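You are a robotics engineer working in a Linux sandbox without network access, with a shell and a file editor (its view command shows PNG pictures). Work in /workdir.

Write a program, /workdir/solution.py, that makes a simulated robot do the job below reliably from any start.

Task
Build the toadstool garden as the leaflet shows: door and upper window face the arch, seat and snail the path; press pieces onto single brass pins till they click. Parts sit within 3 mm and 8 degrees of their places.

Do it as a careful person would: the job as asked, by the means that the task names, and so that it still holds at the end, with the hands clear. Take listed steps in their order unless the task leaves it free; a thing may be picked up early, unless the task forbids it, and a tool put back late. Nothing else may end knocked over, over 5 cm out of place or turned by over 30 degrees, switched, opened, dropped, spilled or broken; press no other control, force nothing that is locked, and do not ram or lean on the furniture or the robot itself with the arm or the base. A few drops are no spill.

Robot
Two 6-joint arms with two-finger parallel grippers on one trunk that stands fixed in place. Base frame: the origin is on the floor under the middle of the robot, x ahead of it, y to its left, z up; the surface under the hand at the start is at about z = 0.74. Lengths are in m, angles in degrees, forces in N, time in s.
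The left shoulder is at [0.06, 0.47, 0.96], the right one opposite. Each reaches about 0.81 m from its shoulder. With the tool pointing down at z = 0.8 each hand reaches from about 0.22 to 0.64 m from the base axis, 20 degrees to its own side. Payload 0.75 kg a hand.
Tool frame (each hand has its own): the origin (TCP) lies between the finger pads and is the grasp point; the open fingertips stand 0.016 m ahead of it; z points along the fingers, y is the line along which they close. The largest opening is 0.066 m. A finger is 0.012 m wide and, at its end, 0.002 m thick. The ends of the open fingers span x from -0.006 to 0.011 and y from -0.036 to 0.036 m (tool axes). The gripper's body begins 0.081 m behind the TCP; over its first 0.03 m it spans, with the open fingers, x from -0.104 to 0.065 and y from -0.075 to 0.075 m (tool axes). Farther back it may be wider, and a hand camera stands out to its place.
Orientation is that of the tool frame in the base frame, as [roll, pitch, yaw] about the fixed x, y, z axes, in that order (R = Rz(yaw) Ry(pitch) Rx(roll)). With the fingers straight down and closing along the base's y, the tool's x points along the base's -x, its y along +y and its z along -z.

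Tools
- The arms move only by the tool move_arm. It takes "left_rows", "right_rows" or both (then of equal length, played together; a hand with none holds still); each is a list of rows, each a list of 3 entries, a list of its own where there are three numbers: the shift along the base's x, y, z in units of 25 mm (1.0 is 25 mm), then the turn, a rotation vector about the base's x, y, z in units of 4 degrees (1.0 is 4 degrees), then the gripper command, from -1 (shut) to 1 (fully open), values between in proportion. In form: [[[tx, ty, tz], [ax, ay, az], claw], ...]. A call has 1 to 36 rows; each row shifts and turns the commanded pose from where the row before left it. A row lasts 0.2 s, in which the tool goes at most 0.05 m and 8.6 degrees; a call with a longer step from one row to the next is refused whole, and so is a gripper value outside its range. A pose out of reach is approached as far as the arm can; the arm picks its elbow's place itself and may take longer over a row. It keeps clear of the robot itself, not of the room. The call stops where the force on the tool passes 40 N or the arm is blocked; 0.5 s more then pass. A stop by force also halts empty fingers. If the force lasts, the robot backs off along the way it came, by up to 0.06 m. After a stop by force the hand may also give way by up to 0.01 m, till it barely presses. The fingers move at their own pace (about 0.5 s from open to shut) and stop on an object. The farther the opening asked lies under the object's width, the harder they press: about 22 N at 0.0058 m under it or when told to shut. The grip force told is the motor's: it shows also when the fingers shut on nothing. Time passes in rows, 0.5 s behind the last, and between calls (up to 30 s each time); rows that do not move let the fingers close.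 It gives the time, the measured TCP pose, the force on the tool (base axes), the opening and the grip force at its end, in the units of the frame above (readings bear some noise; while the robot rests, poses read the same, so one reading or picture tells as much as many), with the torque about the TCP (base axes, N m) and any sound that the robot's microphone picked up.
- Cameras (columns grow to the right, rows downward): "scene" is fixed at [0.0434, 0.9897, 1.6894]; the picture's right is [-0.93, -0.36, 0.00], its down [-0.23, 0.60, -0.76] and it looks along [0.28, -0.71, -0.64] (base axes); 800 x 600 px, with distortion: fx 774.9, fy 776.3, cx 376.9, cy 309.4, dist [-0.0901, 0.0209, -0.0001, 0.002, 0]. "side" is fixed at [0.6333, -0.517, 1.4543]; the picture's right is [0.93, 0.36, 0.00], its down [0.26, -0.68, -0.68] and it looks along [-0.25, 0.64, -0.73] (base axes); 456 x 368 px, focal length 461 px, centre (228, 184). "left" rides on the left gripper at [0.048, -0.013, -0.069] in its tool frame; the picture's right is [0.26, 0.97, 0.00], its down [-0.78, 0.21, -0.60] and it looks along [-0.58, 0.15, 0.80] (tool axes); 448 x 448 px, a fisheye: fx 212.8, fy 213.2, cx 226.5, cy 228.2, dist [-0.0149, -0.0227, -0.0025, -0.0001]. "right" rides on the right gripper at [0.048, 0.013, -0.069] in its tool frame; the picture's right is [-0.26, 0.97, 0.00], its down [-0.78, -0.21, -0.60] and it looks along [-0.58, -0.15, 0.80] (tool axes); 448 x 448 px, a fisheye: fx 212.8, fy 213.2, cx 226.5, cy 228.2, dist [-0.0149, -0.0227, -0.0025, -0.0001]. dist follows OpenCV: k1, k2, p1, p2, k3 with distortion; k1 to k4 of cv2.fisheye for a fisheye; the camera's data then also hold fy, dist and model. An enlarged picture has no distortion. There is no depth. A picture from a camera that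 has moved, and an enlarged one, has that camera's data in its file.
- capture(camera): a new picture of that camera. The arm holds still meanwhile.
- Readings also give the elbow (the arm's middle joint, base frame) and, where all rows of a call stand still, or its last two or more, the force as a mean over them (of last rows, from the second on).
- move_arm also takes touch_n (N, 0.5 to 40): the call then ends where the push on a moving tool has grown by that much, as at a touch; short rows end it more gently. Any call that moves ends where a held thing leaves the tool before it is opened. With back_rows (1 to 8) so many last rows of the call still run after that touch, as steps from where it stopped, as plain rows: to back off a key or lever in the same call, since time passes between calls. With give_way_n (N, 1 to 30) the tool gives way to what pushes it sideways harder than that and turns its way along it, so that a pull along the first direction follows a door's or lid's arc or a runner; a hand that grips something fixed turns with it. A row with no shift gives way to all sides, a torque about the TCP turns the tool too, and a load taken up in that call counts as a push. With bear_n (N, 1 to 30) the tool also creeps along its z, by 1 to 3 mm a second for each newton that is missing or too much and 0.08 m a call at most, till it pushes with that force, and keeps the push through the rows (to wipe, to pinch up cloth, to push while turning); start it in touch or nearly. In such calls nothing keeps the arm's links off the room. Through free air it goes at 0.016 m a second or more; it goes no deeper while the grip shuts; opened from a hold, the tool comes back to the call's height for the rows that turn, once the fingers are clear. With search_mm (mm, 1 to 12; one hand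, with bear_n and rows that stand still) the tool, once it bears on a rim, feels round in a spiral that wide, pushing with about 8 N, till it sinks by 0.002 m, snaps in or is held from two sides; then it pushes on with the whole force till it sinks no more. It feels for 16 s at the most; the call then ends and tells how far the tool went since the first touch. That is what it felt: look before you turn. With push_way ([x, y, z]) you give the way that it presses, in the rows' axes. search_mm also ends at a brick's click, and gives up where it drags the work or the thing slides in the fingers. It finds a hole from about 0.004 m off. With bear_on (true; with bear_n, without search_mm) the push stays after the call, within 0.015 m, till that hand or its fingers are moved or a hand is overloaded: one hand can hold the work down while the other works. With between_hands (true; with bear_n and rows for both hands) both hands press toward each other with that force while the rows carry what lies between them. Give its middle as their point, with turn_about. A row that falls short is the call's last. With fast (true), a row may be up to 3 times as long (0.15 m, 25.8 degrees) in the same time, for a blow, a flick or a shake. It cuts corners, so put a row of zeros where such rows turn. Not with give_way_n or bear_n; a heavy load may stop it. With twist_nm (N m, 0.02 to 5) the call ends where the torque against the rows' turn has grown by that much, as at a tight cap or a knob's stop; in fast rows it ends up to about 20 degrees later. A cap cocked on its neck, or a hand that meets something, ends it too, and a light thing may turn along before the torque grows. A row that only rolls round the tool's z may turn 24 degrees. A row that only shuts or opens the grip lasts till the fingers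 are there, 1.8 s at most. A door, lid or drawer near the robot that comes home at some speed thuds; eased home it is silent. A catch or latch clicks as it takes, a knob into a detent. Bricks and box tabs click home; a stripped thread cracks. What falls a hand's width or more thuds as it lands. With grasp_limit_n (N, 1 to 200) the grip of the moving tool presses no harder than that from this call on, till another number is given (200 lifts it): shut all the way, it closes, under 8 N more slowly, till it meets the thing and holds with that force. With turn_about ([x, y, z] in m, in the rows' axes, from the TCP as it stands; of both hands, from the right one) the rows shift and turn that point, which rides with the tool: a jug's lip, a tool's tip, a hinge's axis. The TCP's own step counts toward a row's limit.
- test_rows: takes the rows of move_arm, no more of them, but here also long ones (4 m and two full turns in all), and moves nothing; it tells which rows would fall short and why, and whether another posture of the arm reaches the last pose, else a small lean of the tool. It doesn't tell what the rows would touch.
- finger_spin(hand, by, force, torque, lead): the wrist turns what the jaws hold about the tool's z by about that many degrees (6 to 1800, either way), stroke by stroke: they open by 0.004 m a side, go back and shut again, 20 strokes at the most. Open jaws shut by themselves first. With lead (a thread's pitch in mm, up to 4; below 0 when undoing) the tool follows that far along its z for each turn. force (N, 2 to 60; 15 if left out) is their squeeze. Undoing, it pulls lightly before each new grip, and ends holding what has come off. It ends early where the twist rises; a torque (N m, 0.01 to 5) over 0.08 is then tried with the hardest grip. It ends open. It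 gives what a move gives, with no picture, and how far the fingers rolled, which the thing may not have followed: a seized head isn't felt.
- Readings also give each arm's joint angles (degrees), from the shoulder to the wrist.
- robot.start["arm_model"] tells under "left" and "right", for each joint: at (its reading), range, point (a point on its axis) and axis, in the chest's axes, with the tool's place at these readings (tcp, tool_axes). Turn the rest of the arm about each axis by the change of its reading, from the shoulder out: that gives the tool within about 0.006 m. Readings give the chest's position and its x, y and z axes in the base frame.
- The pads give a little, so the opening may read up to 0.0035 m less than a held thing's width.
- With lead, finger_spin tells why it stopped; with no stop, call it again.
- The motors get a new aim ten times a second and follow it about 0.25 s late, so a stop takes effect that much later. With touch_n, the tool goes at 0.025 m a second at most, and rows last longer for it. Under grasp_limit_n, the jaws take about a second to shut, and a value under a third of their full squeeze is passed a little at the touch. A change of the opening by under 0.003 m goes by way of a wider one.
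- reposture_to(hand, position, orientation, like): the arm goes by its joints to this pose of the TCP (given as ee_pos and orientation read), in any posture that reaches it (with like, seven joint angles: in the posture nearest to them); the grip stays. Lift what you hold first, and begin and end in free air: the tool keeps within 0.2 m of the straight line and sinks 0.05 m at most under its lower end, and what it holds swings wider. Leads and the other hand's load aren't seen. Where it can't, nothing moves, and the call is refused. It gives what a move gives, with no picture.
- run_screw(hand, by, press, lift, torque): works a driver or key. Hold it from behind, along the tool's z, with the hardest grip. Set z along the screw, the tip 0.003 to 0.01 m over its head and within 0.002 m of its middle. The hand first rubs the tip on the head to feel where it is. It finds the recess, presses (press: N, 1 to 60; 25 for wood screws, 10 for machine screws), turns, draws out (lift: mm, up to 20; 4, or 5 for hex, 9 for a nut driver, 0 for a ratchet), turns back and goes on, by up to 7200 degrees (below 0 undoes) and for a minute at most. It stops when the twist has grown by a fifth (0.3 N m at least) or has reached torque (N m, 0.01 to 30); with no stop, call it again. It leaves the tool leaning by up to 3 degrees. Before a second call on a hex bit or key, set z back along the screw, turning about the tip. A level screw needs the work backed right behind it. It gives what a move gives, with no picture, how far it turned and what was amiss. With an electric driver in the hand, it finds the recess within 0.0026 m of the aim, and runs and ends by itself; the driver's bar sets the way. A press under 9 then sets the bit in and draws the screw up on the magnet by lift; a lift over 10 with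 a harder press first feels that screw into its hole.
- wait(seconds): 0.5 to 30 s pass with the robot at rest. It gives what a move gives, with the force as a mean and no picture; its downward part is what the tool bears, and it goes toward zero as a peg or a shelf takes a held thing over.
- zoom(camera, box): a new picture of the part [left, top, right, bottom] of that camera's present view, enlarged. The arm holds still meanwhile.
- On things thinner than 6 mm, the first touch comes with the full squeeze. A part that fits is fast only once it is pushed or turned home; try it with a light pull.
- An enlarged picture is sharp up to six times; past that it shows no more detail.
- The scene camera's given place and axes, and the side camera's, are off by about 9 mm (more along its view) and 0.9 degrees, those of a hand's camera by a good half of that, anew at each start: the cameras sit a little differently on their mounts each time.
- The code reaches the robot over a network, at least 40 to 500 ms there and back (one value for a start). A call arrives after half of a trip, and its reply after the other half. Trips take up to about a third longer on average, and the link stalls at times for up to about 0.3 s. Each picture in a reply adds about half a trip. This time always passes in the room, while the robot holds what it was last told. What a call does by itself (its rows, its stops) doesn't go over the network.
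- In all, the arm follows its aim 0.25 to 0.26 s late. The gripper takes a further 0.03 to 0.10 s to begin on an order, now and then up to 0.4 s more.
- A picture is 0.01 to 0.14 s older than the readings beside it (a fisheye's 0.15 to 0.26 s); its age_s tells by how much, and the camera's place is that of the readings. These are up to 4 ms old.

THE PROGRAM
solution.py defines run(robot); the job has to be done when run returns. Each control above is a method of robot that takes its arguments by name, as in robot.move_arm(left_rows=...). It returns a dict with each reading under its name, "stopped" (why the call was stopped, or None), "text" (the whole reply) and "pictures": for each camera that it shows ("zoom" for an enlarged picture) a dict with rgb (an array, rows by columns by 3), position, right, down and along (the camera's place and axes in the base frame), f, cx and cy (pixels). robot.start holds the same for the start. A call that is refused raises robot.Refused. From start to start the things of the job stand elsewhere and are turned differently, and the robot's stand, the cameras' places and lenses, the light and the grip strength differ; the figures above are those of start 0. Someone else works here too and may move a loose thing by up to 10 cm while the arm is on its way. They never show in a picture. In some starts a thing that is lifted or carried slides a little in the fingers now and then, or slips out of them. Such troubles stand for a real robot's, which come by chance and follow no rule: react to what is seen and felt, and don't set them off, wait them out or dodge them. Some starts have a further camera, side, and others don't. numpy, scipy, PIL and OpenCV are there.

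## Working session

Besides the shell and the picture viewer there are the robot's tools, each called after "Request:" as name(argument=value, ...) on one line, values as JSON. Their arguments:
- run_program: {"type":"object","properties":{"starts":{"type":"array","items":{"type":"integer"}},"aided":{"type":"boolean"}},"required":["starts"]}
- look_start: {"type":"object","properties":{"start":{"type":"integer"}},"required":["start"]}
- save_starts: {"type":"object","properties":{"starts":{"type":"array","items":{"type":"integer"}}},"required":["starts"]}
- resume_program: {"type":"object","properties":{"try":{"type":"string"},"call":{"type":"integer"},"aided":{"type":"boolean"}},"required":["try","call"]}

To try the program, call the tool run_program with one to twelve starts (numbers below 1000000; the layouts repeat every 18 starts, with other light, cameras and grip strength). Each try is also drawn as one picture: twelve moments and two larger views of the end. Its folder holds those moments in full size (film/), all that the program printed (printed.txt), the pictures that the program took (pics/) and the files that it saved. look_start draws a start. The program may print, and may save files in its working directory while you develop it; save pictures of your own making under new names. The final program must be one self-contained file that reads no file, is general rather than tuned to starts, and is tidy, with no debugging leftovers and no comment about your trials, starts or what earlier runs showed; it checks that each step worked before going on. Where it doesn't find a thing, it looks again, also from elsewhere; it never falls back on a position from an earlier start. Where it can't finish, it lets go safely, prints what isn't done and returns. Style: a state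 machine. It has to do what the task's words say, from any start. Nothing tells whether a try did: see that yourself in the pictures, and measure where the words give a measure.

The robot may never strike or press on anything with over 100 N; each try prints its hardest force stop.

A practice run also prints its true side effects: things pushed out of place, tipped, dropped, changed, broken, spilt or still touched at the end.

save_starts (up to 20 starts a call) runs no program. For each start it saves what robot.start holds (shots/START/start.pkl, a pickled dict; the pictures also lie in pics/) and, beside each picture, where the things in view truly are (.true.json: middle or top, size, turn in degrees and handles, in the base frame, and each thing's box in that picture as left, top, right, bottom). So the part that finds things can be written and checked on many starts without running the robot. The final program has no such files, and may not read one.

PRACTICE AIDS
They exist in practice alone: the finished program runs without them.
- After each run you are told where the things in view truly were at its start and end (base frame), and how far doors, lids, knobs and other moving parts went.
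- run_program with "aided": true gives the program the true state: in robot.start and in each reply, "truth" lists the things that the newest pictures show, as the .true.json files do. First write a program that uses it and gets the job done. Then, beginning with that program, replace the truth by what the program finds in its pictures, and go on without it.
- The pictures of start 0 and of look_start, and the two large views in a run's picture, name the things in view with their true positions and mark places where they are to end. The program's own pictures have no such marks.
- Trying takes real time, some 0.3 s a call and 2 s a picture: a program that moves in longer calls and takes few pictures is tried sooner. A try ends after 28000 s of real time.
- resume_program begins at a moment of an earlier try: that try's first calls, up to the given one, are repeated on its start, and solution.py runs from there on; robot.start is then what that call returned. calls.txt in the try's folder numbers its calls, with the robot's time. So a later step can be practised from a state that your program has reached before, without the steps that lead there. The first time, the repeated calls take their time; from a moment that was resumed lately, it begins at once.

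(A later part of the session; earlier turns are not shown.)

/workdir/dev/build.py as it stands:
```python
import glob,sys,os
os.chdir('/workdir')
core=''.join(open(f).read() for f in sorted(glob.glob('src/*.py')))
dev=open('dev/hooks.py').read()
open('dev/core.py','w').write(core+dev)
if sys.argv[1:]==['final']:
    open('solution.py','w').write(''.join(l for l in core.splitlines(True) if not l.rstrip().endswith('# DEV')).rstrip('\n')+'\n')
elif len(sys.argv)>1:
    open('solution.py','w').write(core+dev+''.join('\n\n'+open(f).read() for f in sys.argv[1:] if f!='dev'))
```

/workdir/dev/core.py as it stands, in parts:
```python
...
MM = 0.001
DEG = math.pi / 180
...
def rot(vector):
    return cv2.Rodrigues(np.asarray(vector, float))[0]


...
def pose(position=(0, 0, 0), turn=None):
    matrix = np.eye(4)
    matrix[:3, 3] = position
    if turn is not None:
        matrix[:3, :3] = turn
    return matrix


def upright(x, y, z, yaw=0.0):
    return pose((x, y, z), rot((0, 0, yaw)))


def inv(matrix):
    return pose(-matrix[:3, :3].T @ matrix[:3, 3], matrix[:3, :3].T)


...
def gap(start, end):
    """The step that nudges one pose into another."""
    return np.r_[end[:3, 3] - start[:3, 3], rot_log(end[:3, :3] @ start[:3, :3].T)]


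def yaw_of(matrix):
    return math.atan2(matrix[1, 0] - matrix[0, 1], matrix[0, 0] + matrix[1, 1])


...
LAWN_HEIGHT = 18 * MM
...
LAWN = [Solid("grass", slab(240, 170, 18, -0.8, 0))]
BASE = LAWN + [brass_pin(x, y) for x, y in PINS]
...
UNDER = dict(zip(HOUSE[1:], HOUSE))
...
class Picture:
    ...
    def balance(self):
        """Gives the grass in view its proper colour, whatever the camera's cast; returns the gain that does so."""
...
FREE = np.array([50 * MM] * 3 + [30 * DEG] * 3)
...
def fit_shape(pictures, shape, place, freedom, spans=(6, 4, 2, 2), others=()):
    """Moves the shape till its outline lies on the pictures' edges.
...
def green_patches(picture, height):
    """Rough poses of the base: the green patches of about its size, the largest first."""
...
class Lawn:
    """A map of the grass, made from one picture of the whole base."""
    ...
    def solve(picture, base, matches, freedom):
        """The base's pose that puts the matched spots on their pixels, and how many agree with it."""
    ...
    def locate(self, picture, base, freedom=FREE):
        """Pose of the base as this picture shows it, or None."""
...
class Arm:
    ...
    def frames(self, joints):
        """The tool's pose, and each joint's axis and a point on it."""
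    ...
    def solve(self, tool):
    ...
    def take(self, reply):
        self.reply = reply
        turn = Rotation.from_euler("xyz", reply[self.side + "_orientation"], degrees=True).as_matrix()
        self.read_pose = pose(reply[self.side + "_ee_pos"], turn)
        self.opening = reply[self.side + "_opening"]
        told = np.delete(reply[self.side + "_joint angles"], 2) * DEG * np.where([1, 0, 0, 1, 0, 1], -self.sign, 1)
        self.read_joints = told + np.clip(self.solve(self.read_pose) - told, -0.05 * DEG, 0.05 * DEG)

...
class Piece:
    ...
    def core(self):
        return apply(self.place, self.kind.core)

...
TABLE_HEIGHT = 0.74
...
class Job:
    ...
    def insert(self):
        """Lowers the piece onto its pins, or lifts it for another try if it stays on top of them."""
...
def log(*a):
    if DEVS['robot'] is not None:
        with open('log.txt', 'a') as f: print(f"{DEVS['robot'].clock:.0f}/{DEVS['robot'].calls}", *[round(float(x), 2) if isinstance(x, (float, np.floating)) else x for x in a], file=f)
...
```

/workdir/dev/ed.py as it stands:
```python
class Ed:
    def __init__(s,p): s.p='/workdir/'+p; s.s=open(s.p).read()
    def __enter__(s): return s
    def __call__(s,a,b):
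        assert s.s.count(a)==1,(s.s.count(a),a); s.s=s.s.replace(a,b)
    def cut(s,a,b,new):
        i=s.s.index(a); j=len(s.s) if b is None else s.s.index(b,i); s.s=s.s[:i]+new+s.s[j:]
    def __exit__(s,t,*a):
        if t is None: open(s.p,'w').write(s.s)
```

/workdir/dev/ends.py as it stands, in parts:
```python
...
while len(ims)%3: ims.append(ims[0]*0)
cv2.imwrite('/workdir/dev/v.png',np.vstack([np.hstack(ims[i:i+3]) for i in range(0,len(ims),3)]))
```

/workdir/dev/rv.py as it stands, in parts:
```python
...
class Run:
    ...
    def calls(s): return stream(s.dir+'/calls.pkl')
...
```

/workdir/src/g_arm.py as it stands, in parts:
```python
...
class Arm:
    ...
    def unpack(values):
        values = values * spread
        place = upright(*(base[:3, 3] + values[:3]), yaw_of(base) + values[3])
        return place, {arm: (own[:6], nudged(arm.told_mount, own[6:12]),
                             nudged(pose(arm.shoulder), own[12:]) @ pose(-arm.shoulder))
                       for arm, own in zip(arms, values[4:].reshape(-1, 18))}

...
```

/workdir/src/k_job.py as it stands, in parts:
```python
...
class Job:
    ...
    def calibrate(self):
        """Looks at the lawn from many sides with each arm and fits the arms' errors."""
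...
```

```bash
cd /workdir && sed -n 1,321p src/g_arm.py
```

```text
# ---------------------------------------------------------------- the arms

JOINT_LOW = np.array([-120, -60, 2, -100, 8, -168]) * DEG
JOINT_HIGH = np.array([120, 69.3, 150, 100, 122, 168]) * DEG
PARKED = np.array([5, -5, 95, 0, 85, 0]) * DEG
EASY_REACH, LONGEST_REACH = 0.588, 0.6      # from the shoulder to the wrist
JOINT_PLAY = np.array([0.26, 0.7, 0.46, 0.13, 0.13, 0.2]) * DEG     # friction lets a command lead its joint by this
JOINT_STIFFNESS = np.array([60, 255, 230, 40, 40, 10])             # N m per radian
DROOP_PER_METRE = np.array([0, 2.3, 2.4, 0, 0, 0]) * DEG
LONGEST_URGE = 55 * MM      # a fine move that asks for more has lost track of the hand
FULL_OPENING = 66 * MM
PAD = np.array([4.2, 0, 10]) * MM   # the middle of the pads in the tool's frame
TRIAL_SHIFTS = box(*[np.linspace(-1, 1, 13)] * 3)

# A finger's sections: (z, inner y, outer y, least x, greatest x) in the tool's frame, shut.
FINGER = [(16, 0.3, 1.5, -0.8, 9.3), (-33, 6, 24, -23, 24.5), (-42, 7, 26, -27, 29), (-72, 9, 26, -20, 20)]


def finger_points(opening):
    """Corners of both fingers in the tool's frame, in millimetres."""
    finger = np.vstack([box((left, right), (inner, outer), (z,)) for z, inner, outer, left, right in FINGER])
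    finger[:, 1] += opening / MM / 2
    return finger, finger * (1, -1, 1)


def claw_for(opening):
    return 2 * opening / FULL_OPENING - 1


class Arm:
    """One arm with its camera. Poses are true poses; root, offsets and mount turn readings into them."""

    def __init__(self, robot, side):
        self.robot, self.side = robot, side
        self.sign = 1 if side == "left" else -1
        model = robot.start["arm_model"][side]
        points = np.array(model["point"])
        upper = points[3] - points[1]
        self.shoulder = points[1] + robot.start["chest position"]
        self.upper, self.fore = norm(upper), norm(points[5] - points[3])
        self.hand = norm(model["tcp"] - points[5])
        self.crook = math.atan2(norm(upper[:2]), upper[2]) - model["at"][1] * DEG
        self.offsets, self.root = np.zeros(6), np.eye(4)
        self.take(robot.start)
        self.lens = robot.start["pictures"][side]
        axes = np.array([self.lens[name] for name in ("right", "down", "along")]).T
        self.mount = inv(self.read_pose) @ pose(self.lens["position"], Rotation.from_matrix(axes).as_matrix())
        self.told_mount = self.mount
        self.gain = np.ones(3)
        self.aim = self.read_pose
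        self.lead = np.zeros(6)
        self.aim_lost = False
        self.claw = 1.0
        self.clicked = False

    # ---- kinematics

    def frames(self, joints):
        """The tool's pose, and each joint's axis and a point on it."""
        waist = rot((0, 0, joints[0]))
        slope = joints[1] + self.crook
        elbow = self.shoulder + waist @ (math.sin(slope), 0, math.cos(slope)) * self.upper
        fore = waist @ rot((0, joints[1] + joints[2] - math.pi / 2, 0)) @ rot((joints[3], 0, 0))
        wrist = elbow + fore[:, 0] * self.fore
        hand = fore @ rot((0, joints[4], 0)) @ rot((joints[5], 0, 0)) @ rot((0, math.pi / 2, 0))
        axes = np.array([(0, 0, 1), waist[:, 1], waist[:, 1], fore[:, 0], fore[:, 1], hand[:, 2]])
        points = np.array([self.shoulder, self.shoulder, elbow, wrist, wrist, wrist])
        return pose(wrist + hand[:, 2] * self.hand, hand), axes, points

    def forward(self, joints):
        return self.root @ self.frames(joints)[0]

    def inverse(self, tool):
        return self.solve(inv(self.root) @ tool)

    def solve(self, tool):
        x, y, z = tool[:3, 3] - tool[:3, 2] * self.hand - self.shoulder
        out = math.hypot(x, y)
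        cosine = min((out ** 2 + z ** 2 - self.upper ** 2 - self.fore ** 2) / (2 * self.upper * self.fore), 1)
        bend = math.acos(cosine)
        inner = math.atan2(self.fore * math.sin(bend), self.upper + self.fore * cosine)
        waist, shoulder, elbow = math.atan2(y, x), math.atan2(out, z) - inner - self.crook, bend + self.crook
        fore = rot((0, 0, waist)) @ rot((0, shoulder + elbow - math.pi / 2, 0))
        wrist = fore.T @ tool[:3, :3] @ rot((0, -math.pi / 2, 0))
        return np.array([waist, shoulder, elbow, math.atan2(wrist[1, 0], -wrist[2, 0]),
                         math.acos(np.clip(wrist[0, 0], -1, 1)), math.atan2(wrist[0, 1], wrist[0, 2])])

    def stretch(self, tool):
        return norm(tool[:3, 3] - tool[:3, 2] * self.hand - self.shoulder)

    def reaches(self, tool, limit=EASY_REACH):
        if self.stretch(tool) > limit:
            return False
        joints = self.inverse(tool)
        return bool(((joints > JOINT_LOW) & (joints < JOINT_HIGH)).all())

    def bearing(self, point):
        return math.atan2(point[1] - self.shoulder[1], point[0] - self.shoulder[0])

    def take(self, reply):
        self.reply = reply
        turn = Rotation.from_euler("xyz", reply[self.side + "_orientation"], degrees=True).as_matrix()
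        self.read_pose = pose(reply[self.side + "_ee_pos"], turn)
        self.opening = reply[self.side + "_opening"]
        told = np.delete(reply[self.side + "_joint angles"], 2) * DEG * np.where([1, 0, 0, 1, 0, 1], -self.sign, 1)
        self.read_joints = told + np.clip(self.solve(self.read_pose) - told, -0.05 * DEG, 0.05 * DEG)

    @property
    def joints(self):
        return self.read_joints + self.offsets

    @property
    def tool(self):
        return self.forward(self.joints)

    @property
    def parked(self):
        return self.forward(PARKED * (-self.sign, 1, 1, 1, 1, 1))

    # ---- motion

    def command_for(self, joints, lead):
        """The angles to command so that the joints stop at the given angles."""
        tool, axes, points = self.frames(joints)
        levers = -np.cross(axes, tool[:3, 3] - 0.12 * tool[:3, 2] - points)[:, 2]
        return joints - self.offsets - DROOP_PER_METRE * levers + lead

    def play(self, commands):
        """Runs through commanded poses."""
        rows = []
        for command in commands:
            step = gap(self.aim, command).round(7)
            count = int(max(norm(step[:3]) / 0.048, norm(step[3:]) / (8.4 * DEG))) + 1
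            step /= count
            rows += [[(step[:3] / 0.025).tolist(), (step[3:] / (4 * DEG)).tolist(), float(self.claw)]] * count
            self.aim = command
        for first in range(0, len(rows), 36):
            self.take(self.robot.move_arm(**{self.side + "_rows": rows[first:first + 36]}))
            for sound in re.findall(r"heard:.*", self.reply["text"]):
                self.clicked = "pop" not in sound and ("snap" in sound or self.clicked)
            heard(self.reply)  # DEV
            if self.reply["stopped"]:
                self.forget_aim()
                if "left the tool" in self.reply["stopped"] and self.claw > claw_for(0):
                    return self.play(commands[-1:])
                raise Trouble("the arm was stopped: " + self.reply["stopped"])
            if "out of reach" in self.reply["text"]:
                self.guess_aim()
                self.aim_lost = True
                raise Trouble("the arm is at the end of its reach")

    def forget_aim(self):
        """After a stop, the robot takes the measured pose for the commanded one."""
        self.aim, self.aim_lost = self.read_pose, True
        self.lead = np.clip(self.solve(self.aim) - self.command_for(self.joints, 0), -JOINT_PLAY, JOINT_PLAY)

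    def guess_aim(self):
        """Takes the commanded pose to be the one that holds the arm where it is."""
        self.aim = self.frames(self.command_for(self.joints, self.lead))[0]

    def follow(self, path, trimmed=False):
        """Moves through joint angles, taking up each joint's play where it turns round.

        A trimmed move also makes up for what the joints miss their aim by now.
        """
        trim = (self.solve(self.aim) - self.command_for(self.joints, self.lead)) * trimmed
        commands, before = [], self.joints
        for joints in path + path[-1:]:
            self.lead = np.clip(self.lead + (joints - before) * JOINT_PLAY / (0.1 * DEG), -JOINT_PLAY, JOINT_PLAY)
            commands.append(self.frames(self.command_for(joints, self.lead) + trim)[0])
            before = joints
        self.play(commands)

    def slide(self, tool, stride=10 * MM):
        """A short and straight move."""
        self.follow(self.line(self.tool, tool, stride), trimmed=True)

    def slopes(self, point):
        """How a point of the tool's frame shifts, and how the tool turns, with each joint."""
        tool, axes, pivots = self.frames(self.joints)
        return np.c_[np.cross(axes, apply(tool, point) - pivots), axes]

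    def urge(self, command, touching):
        """Changes the commanded pose a little and notes how far each command then leads its joint."""
        if norm(gap(self.aim, command)[:3]) > LONGEST_URGE:
            raise Trouble("the hand does not follow")
        change, before = self.solve(command) - self.solve(self.aim), self.joints
        self.play([command])
        moved = self.joints - before
        self.lead = self.lead + change - moved
        if not touching:
            driven = (moved * change > 0) & (np.minimum(np.abs(moved), np.abs(change)) > 0.1 * DEG)
            self.lead += 0.7 * driven * (np.sign(moved) * JOINT_PLAY - self.lead)
            self.lead = np.clip(self.lead, -JOINT_PLAY, JOINT_PLAY)

    def miss(self, tool, point):
        return apply(tool, point) - apply(self.tool, point)

    def steer(self, tool, point, touching=False):
        """Brings a point of the tool's frame to where it is in this pose, above all sideways.

        Rows that turn the tool scatter, so this is a pure shift, chosen with the joints' play in mind.
        """
        slopes = self.slopes(point)
        per_shift = np.linalg.inv(slopes)[:3]
        wanted = np.r_[self.miss(tool, point), gap(self.tool, tool)[3:]]
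        leeway = np.array([0.22 * MM, 0.22 * MM, 0.6 * MM, 1.0 * DEG, 1.0 * DEG, 1.0 * DEG])
        best = wanted[:3]
        for spread in np.array([12, 4, 1.2, 0.3]) * MM:
            shifts = best + spread * TRIAL_SHIFTS
            leads = self.lead + shifts @ per_shift
            slack = np.clip(leads, -JOINT_PLAY, JOINT_PLAY)
            costs = ((((leads - slack) @ slopes - wanted) / leeway) ** 2).sum(1)
            costs += (((slack - self.lead) / (0.7 * DEG)) ** 2).sum(1)
            best = shifts[costs.argmin()]
        self.urge(pose(best) @ self.aim, touching)
        log('    steer', wanted[:3] / MM, best / MM, '->', self.miss(tool, point) / MM, gap(self.tool, tool)[3:] / DEG)  # DEV

    def descend(self, tool, point, tolerance):
        """Comes down to a pose in short steps, and hardly at all while the point is off to a side.

        It gives up where something bears the hand.
        """
        history = []
        for step in range(20):
            miss = self.miss(tool, point)
            aside, height, allowed = norm(miss[:2]), -miss[2], tolerance * max(1, step / 6)
            if aside < allowed and height < MM:
                return True
            history = history[-4:] + [(height, self.aim[2, 3])]
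            if height > 1.5 * MM and np.ptp(history, axis=0)[0] < 1.5 * MM and history[0][1] - history[-1][1] > 8 * MM:
                return False
            stride = 2 * MM if aside > allowed + height / 6 else min(height / 2 + MM, 10 * MM)
            self.steer(raised(tool, max(height - stride, 0)), point)
        return False

    def press(self, point, force, readiness=1.0):
        """Bears straight down at a point of the tool's frame, each joint about to move as a descent needs."""
        slopes = self.slopes(point)
        descent = -np.linalg.inv(slopes)[2]
        lead = -force * slopes[:, 2] / JOINT_STIFFNESS + readiness * JOINT_PLAY * np.tanh(descent / 0.5)
        self.urge(self.frames(self.solve(self.aim) + lead - self.lead)[0], touching=True)

    def ease(self):
        """Stops pressing, so that the hand stays where it is when the fingers open."""
        self.press(PAD, 0, readiness=0.5)

    def set_fingers(self, opening):
        self.claw = claw_for(opening)
        self.play([self.aim])

    def within_reach(self, tool):
        """The pose, drawn towards the shoulder as far as it is out of reach."""
        wrist = tool[:3, 3] - tool[:3, 2] * self.hand - self.shoulder
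        out = norm(wrist[:2])
        excess = max(0.0, out - math.sqrt((LONGEST_REACH + MM) ** 2 - wrist[2] ** 2))
        return pose(-wrist * (1, 1, 0) * excess / out) @ tool

    def line(self, start, end, stride):
        step = gap(start, end)
        count = int(max(norm(step[:3]), 0.25 * norm(step[3:])) / stride) + 1
        return [self.inverse(self.within_reach(nudged(start, step * k / count))) for k in range(1, count + 1)]

    def swing(self, start, end):
        count = int(np.max(np.abs(end - start) / (np.array([4, 4, 6, 8, 8, 8]) * DEG))) + 1
        return list(np.linspace(start, end, count + 1)[1:])

    def reposture(self, tool):
        """Goes to a pose in free air, and so makes the commanded pose known again."""
        self.lead = np.zeros(6)
        self.aim = self.frames(self.command_for(self.inverse(tool), self.lead))[0]
        self.take(self.robot.reposture_to(
            hand=self.side, position=self.aim[:3, 3].tolist(),
            orientation=Rotation.from_matrix(self.aim[:3, :3]).as_euler("xyz", degrees=True).tolist()))

    def travel(self, goal, room, load=(), opening=None):
        """Goes straight up, across above everything on the way, and straight down; the fingers move up there."""
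        points = np.vstack([hand_points(width)[::3] for width in {self.opening, opening or self.opening}] + list(load))
        start = self.tool
        level = min(start[2, 3], goal[2, 3])
        for _ in range(6):
            def lifted(tool):
                return self.within_reach(raised(tool, max(0.0, level - tool[2, 3])))
            ends = [self.inverse(lifted(tool)) for tool in (start, goal)]
            across = [lifted(self.forward(joints)) for joints in [ends[0]] + self.swing(*ends)]
            needs = [room.lift_needed(apply(tool, points)) + tool[2, 3] for tool in across]
            short = [need for need, tool in zip(needs, across) if need > tool[2, 3] + MM]
            if not short:
                break
            level = max(short)
        rise, path = self.line(start, across[0], 0.025), [self.inverse(tool) for tool in across + across[-1:]]
        if opening is not None and claw_for(opening) != self.claw:
            self.follow(rise)
            self.claw, rise = claw_for(opening), []
        self.follow(rise + path + self.line(across[-1], goal, 0.02))
        if self.aim_lost:
            self.guess_aim()
            self.aim_lost = False

    # ---- camera

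    def snap(self, point, half_angle):
        """An enlarged picture about the direction of a point."""
        camera = self.tool @ self.mount
        x, y, z = apply(inv(camera), point)
        off = math.hypot(x, y) + 1e-9
        middle = np.array([x, y]) / off * min(math.atan2(off, z), 62 * DEG - 1.2 * half_angle) * self.lens["f"]
        middle += self.lens["cx"], self.lens["cy"]
        half = half_angle * self.lens["f"]
        reply = self.robot.zoom(camera=self.side, box=np.r_[middle - half, middle + half].round().astype(int).tolist())
        hand = [Solid("black", apply(inv(self.mount), points * MM) / MM) for points in finger_points(self.opening)]
        keep_shot(self, reply)  # DEV
        return Picture(reply["pictures"]["zoom"], camera, self.gain, hand)

    def viewpoint(self, point, distance, heading, slant, dip=14 * DEG):
        """The tool pose that shows a point from this distance and direction, dip above the picture's middle."""
        camera = hand_axes(heading, slant + dip) @ rot((0, 0, math.pi / 2))
        sight = hand_axes(heading, slant)[:, 2]
        return pose(point - distance * sight, camera) @ inv(self.mount)
```

```bash
cd /workdir && grep -n "views\|cal \|TROUBLE" runs/046_start180/log.txt | head -8 | cut -c1-260; sed -n 1,60p dev/hooks.py
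```

```text
24:104/47   views l1.2/0.06 l0.6/0.13 l1.4/0.57 l2.1/0.21 l14.6/2.89 l0.8/0.10 l2.3/0.15 l1.9/0.05 l0.8/0.07 l0.8/0.21 r0.2/0.14 r0.3/0.08 r0.2/0.02 r0.3/0.04 r0.2/0.03 r0.3/0.11 r0.6/0.05 r0.3/0.05 r0.4/0.02 r0.2/0.05
25:104/47 cal 5.92 20 [485.  109.4 762. ] -89.7
26:104/47 TROUBLE the views of the lawn do not agree
50:211/95   views l1.0/0.06 l0.7/0.07 l1.1/0.50 l1.8/0.20 l14.4/2.79 l0.4/0.11 l1.8/0.26 l1.6/0.07 l0.6/0.10 l1.4/0.12 r0.1/0.12 r0.2/0.06 r0.3/0.07 r0.4/0.07 r0.3/0.05 r0.1/0.02 r0.6/0.11 r0.3/0.02 r0.3/0.09 r0.2/0.05
51:211/95 cal 5.76 20 [484.5 109.5 761.6] -89.66
52:211/95 TROUBLE the views of the lawn do not agree
76:320/143   views l0.5/0.02 l0.1/0.04 l0.4/0.08 l0.1/0.03 l0.2/0.06 l0.2/0.05 l0.4/0.03 l0.2/0.06 l0.3/0.08 l0.2/0.06 r0.3/0.08 r0.1/0.04 r0.1/0.06 r0.2/0.03 r0.3/0.03 r0.2/0.07 r0.4/0.08 r0.1/0.06 r0.4/0.11 r0.3/0.04
77:320/143 cal 0.61 20 [484.4 110.6 757.7] -89.72

# ---------------------------------------------------------------- development hooks
import pickle, time, traceback, resource
np.set_printoptions(precision=1, suppress=True, linewidth=200)
DEVS = dict(robot=None, shots=0, job=None)
def log(*a):
    if DEVS['robot'] is not None:
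        with open('log.txt', 'a') as f: print(f"{DEVS['robot'].clock:.0f}/{DEVS['robot'].calls}", *[round(float(x), 2) if isinstance(x, (float, np.floating)) else x for x in a], file=f)
def keep_shot(arm, reply):
    if DEVS['robot'] is None: return
    d = dict(reply['pictures']['zoom']); d['rgb'] = cv2.imencode('.jpg', d['rgb'], [1, 97, cv2.IMWRITE_JPEG_SAMPLING_FACTOR, cv2.IMWRITE_JPEG_SAMPLING_FACTOR_444])[1]
    DEVS['shots'] += 1; log('   shot', DEVS['shots'] - 1)
    with open('shots.pkl', 'ab') as f: pickle.dump(dict(side=arm.side, data=d, q=arm.read_joints, opening=arm.opening, tool=arm.tool, mount=arm.mount, gain=arm.gain), f)
def keep(tag, *a):
    if DEVS['robot'] is None: return
    with open('keep.pkl', 'ab') as f: pickle.dump((tag, DEVS['shots'] - 1, a), f)
def heard(reply):
    lines = [l for l in reply['text'].split('\n') if l and not l.startswith(('left_', 'right_', 'clock', 'chest', 'left joints', 'right joints', 'stops so far'))]
    if lines or reply['stopped']: log('   !', reply['stopped'], lines)
class Rec:
    def __init__(s, robot): s._r = robot; s.start = robot.start; s.Refused = robot.Refused; s.clock = 0; s.calls = 0
    def __getattr__(s, name):
        def call(**kw):
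            r = getattr(s._r, name)(**kw); s.clock = r.get('clock', s.clock); s.calls += 1
            with open('calls.pkl', 'ab') as f: pickle.dump((name, kw, {k: v for k, v in r.items() if k != 'pictures'}), f)
            return r
        return call
def six(step): return np.asarray(step) / ([MM] * 3 + [DEG] * 3)
plain_run = globals().get('run')
def run(robot):
    DEVS['robot'] = robot = Rec(robot); pickle.dump({k: v for k, v in robot.start.items() if k != 'pictures'} | {'pictures': {k: {a: b for a, b in v.items() if a != 'rgb'} for k, v in robot.start['pictures'].items()}}, open('start.pkl', 'wb'))
    try: plain_run(robot)
    except Exception: log(traceback.format_exc()); print(traceback.format_exc()[-400:])
    print('cpu', round(time.process_time()), 'shots', DEVS['shots'], 'MB', resource.getrusage(0).ru_maxrss // 1000)

def topple_pieces(plan):
    """fault injection: drops the first piece of each listed kind, leaning, just after it was lifted"""
    import os
    start = int(os.getcwd().split('_start')[1]); todo = list(plan.get(start, ())); carry = Job.carry; rng = np.random.default_rng(start)
    globals()['MOST_TROUBLES'] = 20
    def dropping(self):
        name, arm = self.move.piece.kind.name, self.arm
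        if name in todo and not self.replans:
            place = arm.tool @ self.held
            for _ in range(60):
                axis = place[:3, 0] * rng.choice((-1, 1)) if self.move.piece.kind.period in (math.pi, 2 * math.pi) and self.move.piece.kind not in STOREYS else rot((0, 0, rng.uniform(0, 7)))[0]
                angle = (42 if self.move.piece.kind.radius < 25 * MM and self.move.piece.kind not in (WELL, TEA_LIGHT, UPPER) else 72) * DEG
                pad = pose(apply(arm.tool, PAD)); tool = raised(pad @ pose(turn=rot(axis * angle)) @ inv(pad) @ arm.tool, 0.01)
                for lift in (0, .01, .02, .03):
                    t = raised(tool, lift)
                    if arm.reaches(t) and self.room().crowding(apply(t, hand_points(arm.opening + 0.02))) < 8:
                        todo.remove(name); log('INJECT drop', name, lift); self.go(t)
                        arm.set_fingers(min(arm.opening + 0.02, FULL_OPENING)); arm.slide(arm.within_reach(raised(arm.tool, 0.05))); arm.set_fingers(0)
                        return carry(self)
        return carry(self)
    Job.carry = dropping

def misturn(plan):
    """fault injection: the survey gives a storey a wrong turn, once"""
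    import os
```

```bash
cd /workdir && cat > /tmp/cal180.py <<'E'
import sys; sys.path.insert(0,'/workdir/dev')
from rv import *
r=Run(46,180); C=r.calls(); a=r.A['left']
n=0
for i,(name,kw,rep) in enumerate(C[:30]):
    if 'left_joint angles' in rep and name!='zoom':
        a.take(rep); told=np.array(rep['left_joint angles'])
        print(i,name,told,(a.solve(a.read_pose)/DEG).round(1),(gap(a.frames(a.read_joints)[0],a.read_pose)/np.repeat([MM,DEG],3)).round(1),np.round(rep['left_ft_force'],0),np.round(rep['left_ft_torque'],1), rep['left_ee_pos'])
E
python /tmp/cal180.py | cut -c1-220
```

```text
0 reposture_to [ 5.2 -4.4  0.  94.3 -0.1 85.1  0.2] [-5.2 -4.5 94.3  0.1 85.  -0.3] [ 0.  -0.   0.2 -0.  -0.   0. ] [ 7. -1.  1.] [-0.  -0.1  0.1] [0.4123, 0.4382, 1.0656]
1 reposture_to [ 5.2 -4.5  0.  94.3 -0.1 85.1  0.1] [-5.2 -4.5 94.4  0.1 85.  -0.1] [-0.1  0.  -0.3  0.   0.  -0. ] [ 6. -0.  2.] [-0.  -0.   0.1] [0.412, 0.4383, 1.0656]
2 move_arm [ 47.   30.5   0.   50.8   0.2  99.4 -15.1] [-47.   30.5  50.9  -0.1  99.3  15. ] [ 0.1  0.  -0.1  0.  -0.   0. ] [-8.  8. -4.] [-0.1 -0.   0.1] [0.3989, 0.1056, 1.034]
4 move_arm [ 39.2  39.4   0.   44.    0.  106.  -15.1] [-39.3  39.3  44.    0.  105.9  15.1] [ 0.  -0.   0.1 -0.  -0.  -0. ] [-10.   9.  -4.] [-0.1 -0.  -0.1] [0.4488, 0.1527, 0.9919]
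6 move_arm [ 39.9  38.5   0.   46.    0.1 105.1 -15. ] [-39.9  38.5  46.   -0.1 105.1  15. ] [ 0. -0.  0. -0. -0.  0.] [ 8. -8.  0.] [-0. -0.  0.] [0.4425, 0.1499, 0.9897]
8 move_arm [49.4 31.6  0.  82.1 -1.3 65.7 40. ] [-49.4  31.6  82.1   1.3  65.6 -40.1] [ 0.1 -0.1  0.  -0.  -0.   0. ] [ 8. -7. -2.] [ 0.   0.1 -0.1] [0.3787, 0.1043, 0.864]
10 move_arm [ 66.9 -13.5   0.  136.9 -33.4  40.   54.8] [-67.  -13.5 137.   33.5  39.9 -55. ] [ 0.1 -0.2  0.1 -0.1 -0.   0. ] [ 2. -4. -1.] [0.1 0.  0. ] [0.2454, 0.2152, 0.9267]
12 move_arm [ 41.9  15.2   0.  120.2   0.   19.3 -15.3] [-42.   15.2 120.2   0.1  19.2  15.1] [-0.1 -0.1  0.  -0.   0.   0.1] [-3.  4.  2.] [ 0.   0.1 -0. ] [0.3816, 0.181, 0.8399]
14 move_arm [ 28.8  23.6   0.  100.3  19.7  47.9 -83.4] [-28.8  23.6 100.3 -19.7  47.8  83.4] [ 0. -0.  0. -0. -0.  0.] [-7.  2.  1.] [ 0.  -0.1  0.1] [0.4363, 0.2061, 0.8531]
16 move_arm [ 32.4  36.2   0.   70.   -6.7  74.6 -96.1] [-32.4  36.2  70.    6.7  74.6  96. ] [ 0.   0.  -0.  -0.  -0.   0.1] [-8.  6. -0.] [-0.1 -0.   0.1] [0.5035, 0.2154, 0.8847]
18 move_arm [ 28.1 -11.5   0.  119.1   9.3  57.  -66.2] [-28.2 -11.5 119.1  -9.3  57.   66.2] [-0.1 -0.1  0.  -0.  -0.  -0. ] [ 5. -3.  1.] [ 0.2  0.1 -0.2] [0.3452, 0.2866, 0.9847]
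20 move_arm [ 39.9  39.2   0.   69.1  -0.1  83.  -45.4] [-39.9  39.2  69.1  -0.   83.   45.4] [-0.1 -0.2 -0.  -0.   0.   0. ] [-7.  7.  0.] [-0.1 -0.  -0. ] [0.4295, 0.1614, 0.8648]
22 move_arm [39.9 35.   0.  75.2  0.  60.7 15. ] [-40.   35.   75.2   0.   60.6 -15.1] [ 0.  -0.1  0.  -0.  -0.   0. ] [ 7. -5. -2.] [ 0.1  0.  -0.1] [0.4698, 0.1269, 0.8712]
24 move_arm [44.2 31.9  0.  77.4  3.8 70.9 72.6] [-44.2  31.9  77.3  -3.7  70.9 -72.7] [ 0.1  0.1 -0.   0.  -0.   0.1] [ 8. -6. -1.] [-0.  -0.1 -0.1] [0.404, 0.1181, 0.8853]
26 move_arm [ 4.9 -5.1  0.  94.9  0.1 85.   0. ] [-4.9 -5.1 95.  -0.1 84.9 -0. ] [ 0.2 -0.  -0.1 -0.  -0.1  0. ] [ 7. -2.  2.] [-0.  -0.1  0.1] [0.4096, 0.4401, 1.0663]
27 move_arm [ 4.8 -5.2  0.  95.   0.  85.   0. ] [-4.8 -5.2 95.  -0.1 85.   0. ] [-0.  -0.2  0.  -0.   0.  -0. ] [ 5. -0.  1.] [-0.  -0.1  0.1] [0.4091, 0.4404, 1.0662]
29 move_arm [ 4.8 -5.2  0.  95.1  0.  85.   0. ] [-4.9 -5.3 95.1  0.  84.9 -0.1] [ 0.1 -0.3  0.  -0.  -0.   0. ] [ 4. -1.  0.] [ 0.  -0.   0.1] [0.4087, 0.4403, 1.066]
```

```bash
cd /workdir && python - <<'E'
import sys; sys.path.insert(0,'dev')
from ed import Ed
with Ed('src/g_arm.py') as e:
    e('''def calibrate(sightings, base):
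    """Fits the arms' errors to (arm, joint readings, camera pose on the base) triples.
''','''def calibrate(sightings, base, spare=2):
    """Fits the arms' errors to (arm, joint readings, camera pose on the base) triples, of which some can be spared.
''')
    e('''    place, found = unpack(solution.x)
''','''    misfits = np.sqrt(np.mean(solution.fun[:-len(spread)].reshape(-1, 6) ** 2, axis=1))
    log('  misfits', misfits)  # DEV
    if spare and misfits.max() > 5:
        worst = misfits.argmax()
        return calibrate(sightings[:worst] + sightings[worst + 1:], base, spare - 1)
    place, found = unpack(solution.x)
''')
with Ed('src/k_job.py') as e:
    e('''        """A filled slot whose piece the pictures show to be gone, or None."""
''','''        """A filled slot whose piece the pictures show to be gone, or None. One that bears another is not."""
''')
    e('''        for slot, (shape, place) in reversed(placed.items()):
            others =''','''        bearing = {UNDER.get(slot) for slot in placed}
        for slot, (shape, place) in reversed(placed.items()):
            others =''')
    e('''            if fit.length > 60 and fit.support < 0.25:
                return slot''','''            if fit.length > 60 and fit.support < 0.25 and slot not in bearing:
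                return slot''')
E
python dev/build.py; cat src/f_lawn.py
```

```text
# ---------------------------------------------------------------- the lawn as a ruler

def green_patches(picture, height):
    """Rough poses of the base: the green patches of about its size, the largest first."""
    green = cv2.morphologyEx(greenish(picture.rgb).astype(np.uint8), cv2.MORPH_OPEN, np.ones((3, 3)))
    borders = cv2.findContours(green, cv2.RETR_EXTERNAL, cv2.CHAIN_APPROX_SIMPLE)[0]
    for border in sorted(borders, key=cv2.contourArea, reverse=True)[:3]:
        flat = picture.onto_level(border[:, 0], height)[:, :2]
        middle, sides, angle = cv2.minAreaRect(flat.astype(np.float32))
        if 0.06 < min(sides) and 0.12 < max(sides) < 0.4:
            yield upright(*middle, height, (angle if sides[0] > sides[1] else angle + 90) * DEG)


class Lawn:
    """A map of the grass, made from one picture of the whole base."""

    CELL = 0.35 * MM

    def __init__(self, picture, base):
        self.texture, self.mask = self.flatten(picture, base)[:2]
        self.keypoints = self.describe(self.texture, self.mask)

    def spots(self, cells, border=0.0):
        flat = np.asarray(cells, float) * self.CELL - LAWN_SIZE / 2 - border
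        return np.c_[flat, np.zeros(len(flat))]

    def flatten(self, picture, base, border=0.0):
        """The grain of the grass seen from straight above, and where there is grass."""
        size = ((LAWN_SIZE + 2 * border) / self.CELL).astype(int)
        warp = picture.homography(base @ pose(self.spots([(0, 0)], border)[0]), self.CELL)
        flat = cv2.warpPerspective(picture.rgb, warp, tuple(size), flags=cv2.WARP_INVERSE_MAP | cv2.INTER_CUBIC)
        mask = cv2.morphologyEx(greenish(flat).astype(np.uint8), cv2.MORPH_CLOSE, np.ones((3, 3)))
        mask = cv2.erode(mask, np.ones((5, 5))).astype(np.float32)
        grain = cv2.GaussianBlur(np.log(np.maximum(flat[..., 0] + flat[..., 1], 0) + 8), (0, 0), 1.0)
        shade = cv2.GaussianBlur(grain * mask, (0, 0), 7) / (cv2.GaussianBlur(mask, (0, 0), 7) + 1e-3)
        return (grain - shade) * mask, mask, warp

    @staticmethod
    def describe(texture, mask):
        grey = np.clip(128 + 600 * texture, 0, 255).astype(np.uint8)
        sift = cv2.SIFT_create(2500, contrastThreshold=0.02)
        keypoints, descriptors = sift.detectAndCompute(grey, mask.astype(np.uint8))
        return np.float32([keypoint.pt for keypoint in keypoints]), descriptors

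    def match_keypoints(self, picture, base):
        texture, mask, warp = self.flatten(picture, base, 0.06)
        cells, descriptors = self.describe(texture, mask)
        if len(cells) < 12:
            return None
        pairs = np.array([(best.queryIdx, best.trainIdx)
                          for best, second in cv2.BFMatcher().knnMatch(descriptors, self.keypoints[1], 2)
                          if best.distance < 0.8 * second.distance])
        if len(pairs) < 12:
            return None
        here, there = cells[pairs[:, 0]], self.keypoints[0][pairs[:, 1]]
        agree = cv2.findHomography(here, there, cv2.RANSAC, 3)[1].ravel() > 0
        if agree.sum() < 12:
            return None
        return self.spots(there[agree]), cv2.perspectiveTransform(here[None, agree], warp)[0]

    def match_patches(self, picture, base, span):
        texture, mask, warp = self.flatten(picture, base)
        half, edge = 12, 12 + span
        usable = np.minimum(cv2.blur(mask, (2 * half,) * 2), cv2.blur(self.mask, (2 * half,) * 2)) > 0.9
        here, there = [], []
        for y, x in np.argwhere(usable[edge:-edge:20, edge:-edge:20]) * 20 + edge:
            scores = cv2.matchTemplate(self.texture[y - edge:y + edge + 1, x - edge:x + edge + 1],
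                                       texture[y - half:y + half + 1, x - half:x + half + 1], cv2.TM_CCOEFF_NORMED)
            _, peak, _, (i, j) = cv2.minMaxLoc(scores)
            if peak > 0.6 and 0 < i < 2 * span and 0 < j < 2 * span:
                low, high = scores[[j, j - 1], [i - 1, i]], scores[[j, j + 1], [i + 1, i]]
                here.append((x, y))
                there.append((x + i - span, y + j - span) + (low - high) / (2 * (low + high - 2 * peak) - 1e-9))
        if len(here) < 12:
            return None
        return self.spots(there), cv2.perspectiveTransform(np.float64([here]), warp)[0]

    @staticmethod
    def solve(picture, base, matches, freedom):
        """The base's pose that puts the matched spots on their pixels, and how many agree with it."""
        spots, pixels = matches
        pivot = pose(spots.mean(0))
        place = prior = base @ pivot
        for width in (30, 10, 3, 1, 0.5, 0.3, 0.3):
            world = apply(place, spots - pivot[:3, 3])
            misses = pixels - picture.project(world)
            weights = np.repeat(1 / (width ** 2 + (misses ** 2).sum(1)), 2)
            slopes = picture.slopes(world, place[:3, 3]).reshape(-1, 6)
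            stiffness = slopes.T @ (slopes * weights[:, None]) + np.diag(freedom ** -2.0)
            pull = slopes.T @ (weights * misses.ravel()) + gap(place, prior) / freedom ** 2
            place = nudged(place, np.linalg.solve(stiffness, pull))
        return place @ inv(pivot), np.sum(norm(misses, axis=1) < 1)

    def locate(self, picture, base, freedom=FREE):
        """Pose of the base as this picture shows it, or None."""
        for rough in (False, True):
            if rough:
                matches = self.match_keypoints(picture, base)
                if matches is None:
                    return None
                base = self.solve(picture, base, matches, FREE)[0]
            place = base
            for span in (10, 4):
                matches = self.match_patches(picture, place, span)
                if matches is None:
                    break
                place, agreeing = self.solve(picture, place, matches, freedom)
                if agreeing < max(10, 0.6 * len(matches[0])):
                    break
            else:
                return place
        return None
```

View /workdir/dev/leaf_full.png

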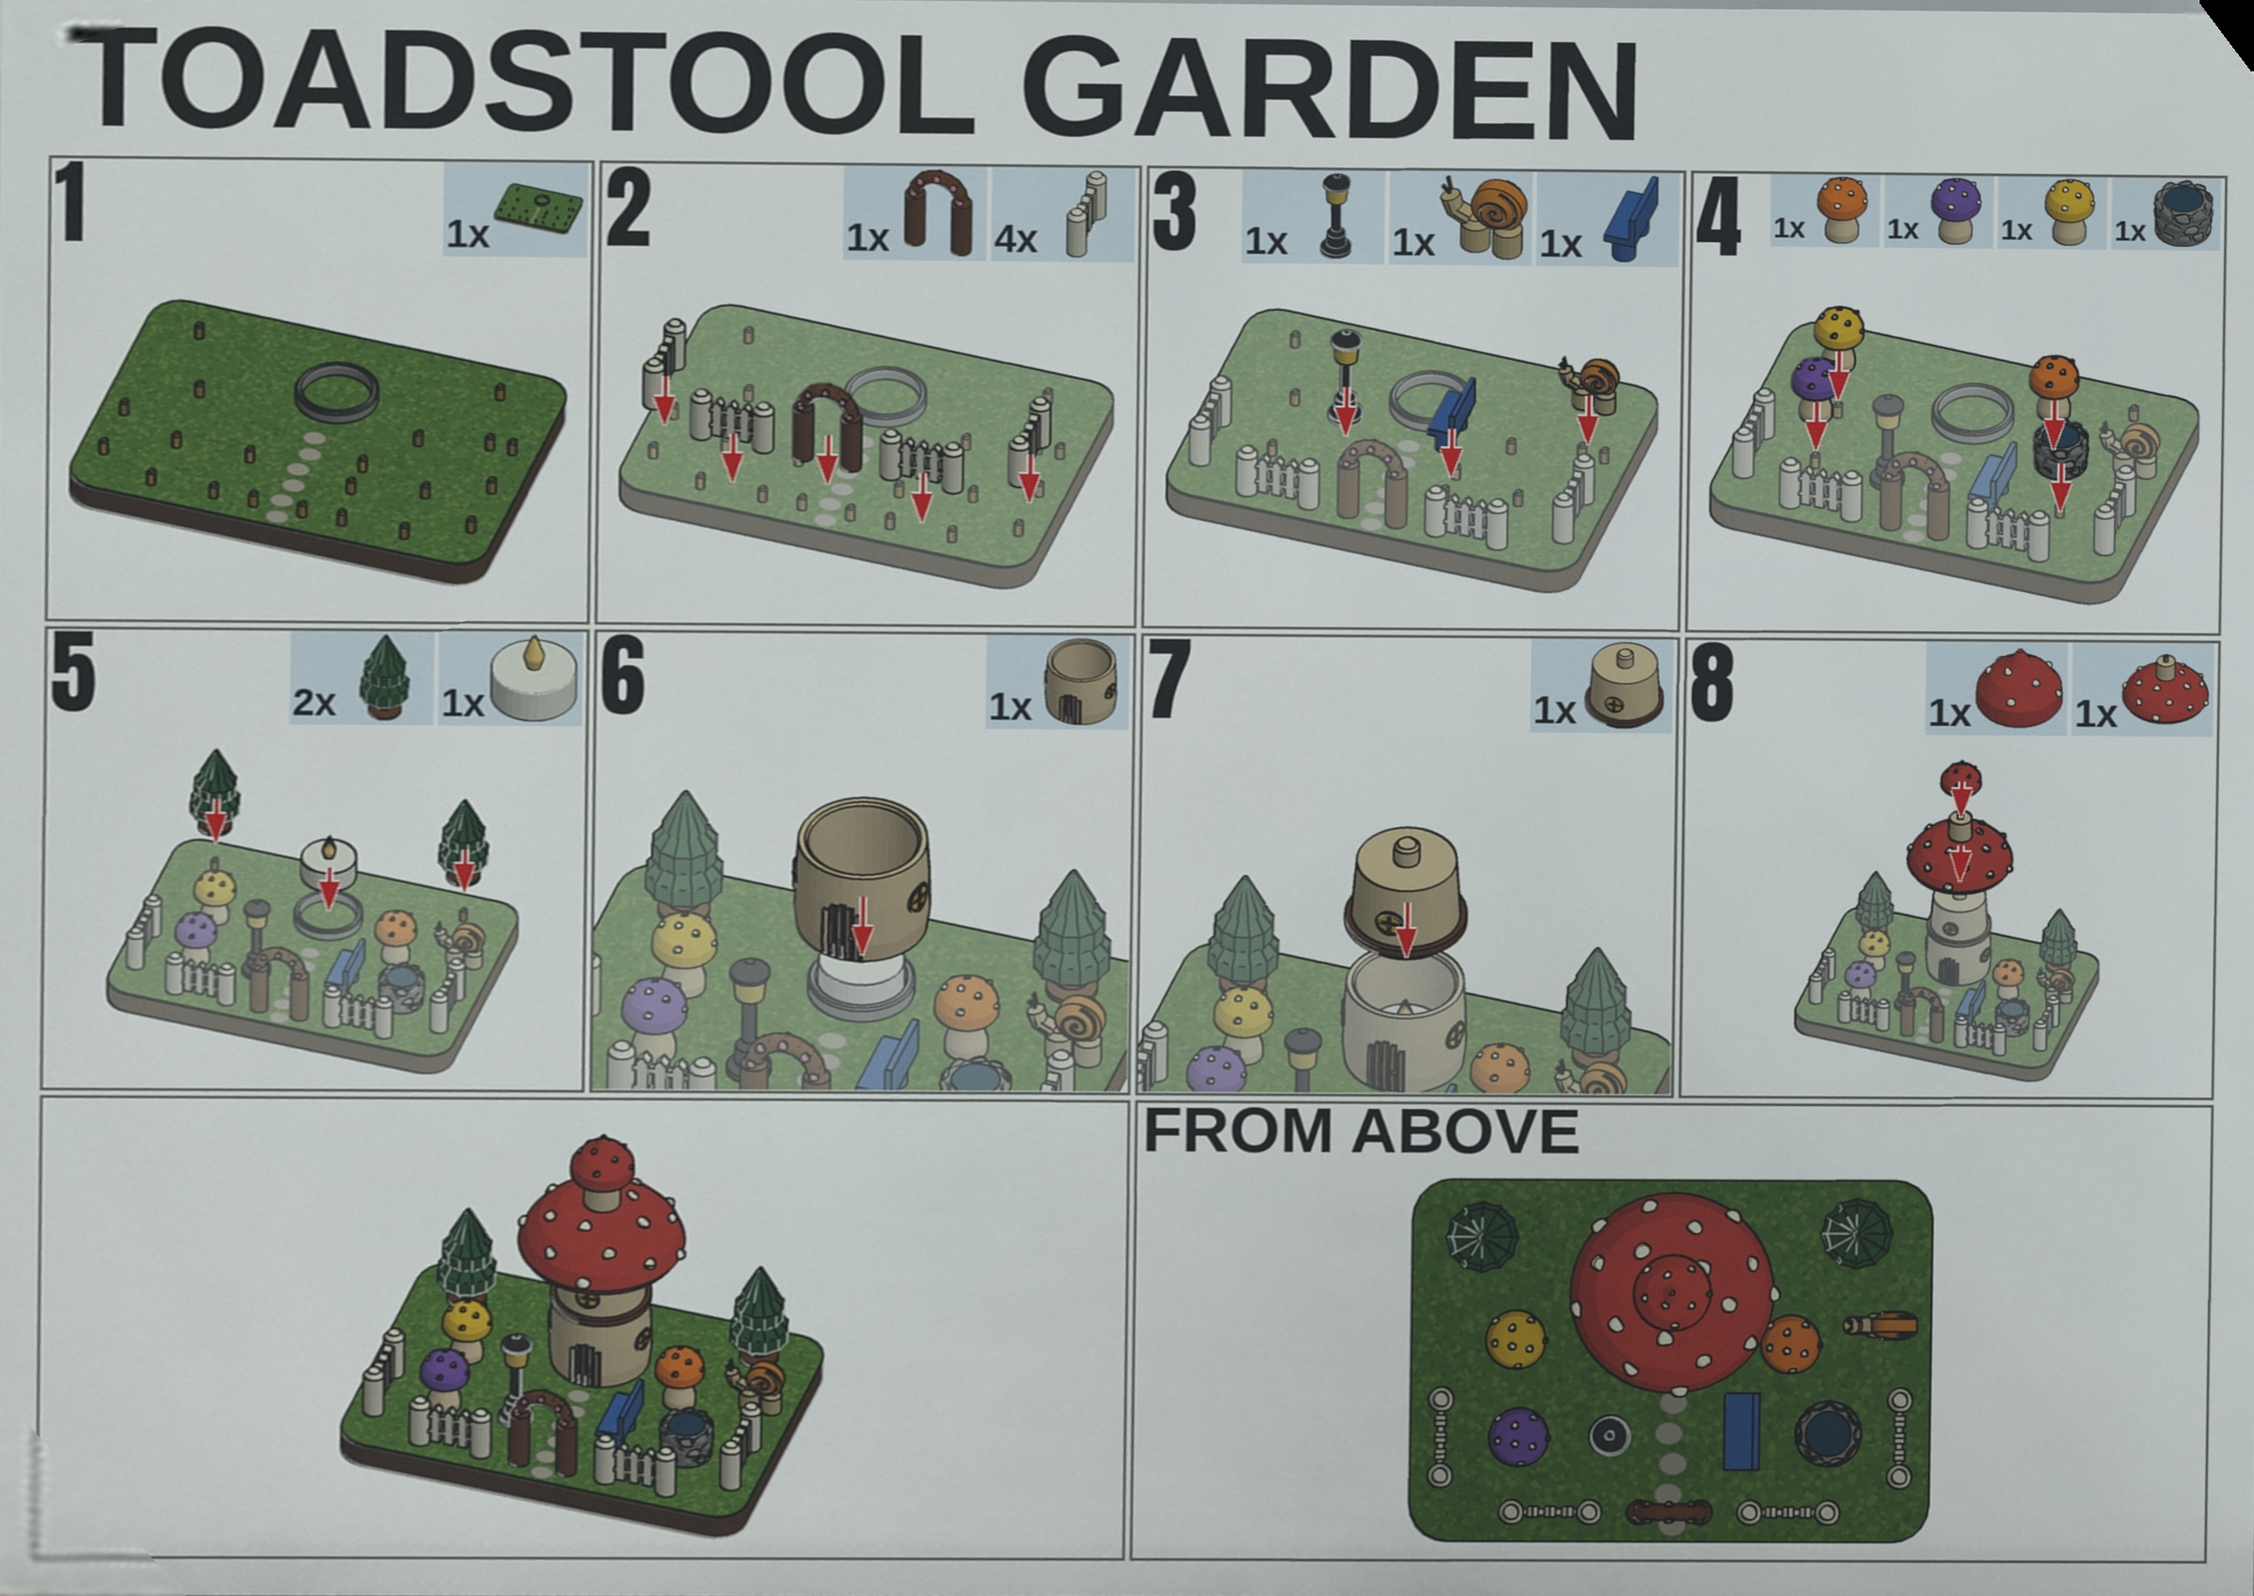

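```bash
cd /workdir/dev && cat > /tmp/cal2.py <<'E'
import sys; sys.path.insert(0,'/workdir/dev')
from rv import *
import core
core.log=lambda *a: print(*a) if 'misfits' in a[0] else None
for n,s in ((46,180),(46,179),(46,184)):
    r=Run(n,s); A=r.A
    for a in A.values(): a.offsets,a.mount,a.root=np.zeros(6),a.told_mount,np.eye(4)
    P=[r.pic(i) for i in range(22)]
    pic=P[1]; pic.balance(); h=TABLE_HEIGHT+LAWN_HEIGHT
    patch=next(green_patches(pic,h)); rough=fit_shape([pic],LAWN,patch,FREE,(24,12,6,3)).place
    fit=max((fit_shape([pic],BASE,rough@upright(0,0,0,y),FREE,(4,3,2,2)) for y in (0,math.pi)),key=lambda f:f.support)
    lawn=Lawn(pic,fit.place); base=seen=upright(*fit.place[:2,3],h,yaw_of(fit.place)); S=[]
    for i in range(2,22):
        if i in (2,12): P[i].balance()
        f=lawn.locate(P[i],seen)
        if f is not None: seen=f; S.append((A[r.shots[i]['side']],r.shots[i]['q'],inv(seen)@P[i].place))
    b,m=calibrate(S,base); print(s,len(S),m,b[:3,3]/MM,r.base[:3,3]/MM)
    a,q,c=S[4]; S[4]=(a,q,pose(turn=rot((3*DEG,0,0)))@c); b,m=calibrate(S,base); print('  one spoilt',m,b[:3,3]/MM)
E
python /tmp/cal2.py 2>&1 | cut -c1-200; timeout 500 python lean2.py "[46]" 2>&1 | grep -v "^      " | cut -c1-200
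```

```text
  misfits [ 1.94  1.08  3.81  3.42 28.33  1.42  3.68  2.97  1.18  1.66  0.88  0.66  0.41  0.59  0.35  0.82  0.92  0.51  0.71  0.47]
  misfits [0.44 0.48 0.41 0.22 0.55 0.88 0.33 0.5  0.53 0.92 0.61 0.41 0.57 0.32 0.88 0.92 0.53 0.43 0.44]
180 20 0.6153974077458482 [484.86 110.81 757.59] [484.41 110.65 757.72]
  misfits [ 2.05  1.18  2.83  2.66 31.57  0.48  3.25  2.06  0.97  1.85  0.93  0.62  0.36  0.58  0.28  0.87  0.92  0.54  0.51  0.43]
  misfits [0.44 0.48 0.41 0.22 0.55 0.88 0.33 0.5  0.53 0.92 0.61 0.41 0.57 0.32 0.88 0.92 0.53 0.43 0.44]
  one spoilt 0.6153974077458482 [484.86 110.81 757.59]
  misfits [0.87 0.15 0.54 0.51 0.6  0.33 0.87 0.47 0.34 0.22 0.62 0.28 0.42 1.03 0.3  0.34 0.37 0.43 0.39 0.34]
179 20 0.515976978805955 [482.55 110.3  757.99] [482.62 110.26 757.99]
  misfits [ 1.18  0.77  1.22  1.2  21.39  1.01  0.48  0.47  0.45  1.    0.58  0.43  0.45  1.03  0.42  0.4   0.56  0.43  0.42  0.37]
  misfits [0.81 0.14 0.51 0.65 0.41 0.72 0.44 0.33 0.23 0.62 0.28 0.42 1.03 0.3  0.34 0.37 0.42 0.38 0.34]
  one spoilt 0.5063282003036614 [482.54 110.37 757.86]
  misfits [0.46 0.69 0.2  0.41 0.32 0.85 0.22 0.25 0.28 0.51 0.72 0.23 0.75 0.49 0.25 0.57 0.56 0.43 0.42 0.5 ]
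184 20 0.5942641988995773 [471.71  68.15 758.35] [471.6   68.36 758.24]
  misfits [ 0.91  0.84  1.54  1.27 20.16  1.27  1.44  1.04  0.71  1.03  0.76  0.24  0.82  0.5   0.34  0.61  0.56  0.42  0.34  0.46]
  misfits [0.46 0.69 0.21 0.47 0.78 0.21 0.24 0.27 0.53 0.72 0.23 0.75 0.49 0.25 0.57 0.56 0.43 0.42 0.5 ]
  one spoilt 0.6005721178287292 [471.7   68.16 758.33]
(46, 179, 2) 19 19 [] 18 s
(46, 179, 3) 19 19 [] 17 s
(46, 181, 1) 19 19 [] 25 s
(46, 181, 4) 18 18 [] 2 s
(46, 182, 1) 19 19 [] 2 s
(46, 183, 2) 17 17 [] 27 s
(46, 183, 3) 17 18 [('upper storey', [-256.0, -452.0, 40.0], 0, 99)] 20 s
(46, 183, 4) 17 17 [] 25 s
(46, 184, 1) 19 19 [] 3 s
(46, 185, 2) 19 19 [('lower storey', [219.0, 315.0, 13.0], 25, 89)] 18 s
(46, 185, 3) 18 18 [('lower storey', [217.0, -243.0, 32.0], 25, 92)] 26 s
(46, 185, 4) 17 18 [('lower storey', [-208.0, 443.0, 15.0], 25, 94)] 25 s
(46, 186, 2) 19 19 [] 14 s
(46, 187, 2) 19 19 [('lower storey', [278.0, 533.0, -747.0], 0, 91)] 16 s
(46, 187, 3) 19 19 [('lower storey', [248.0, 548.0, -764.0], 0, 93)] 16 s
(46, 187, 4) 19 18 [] 17 s
35 surveys
```

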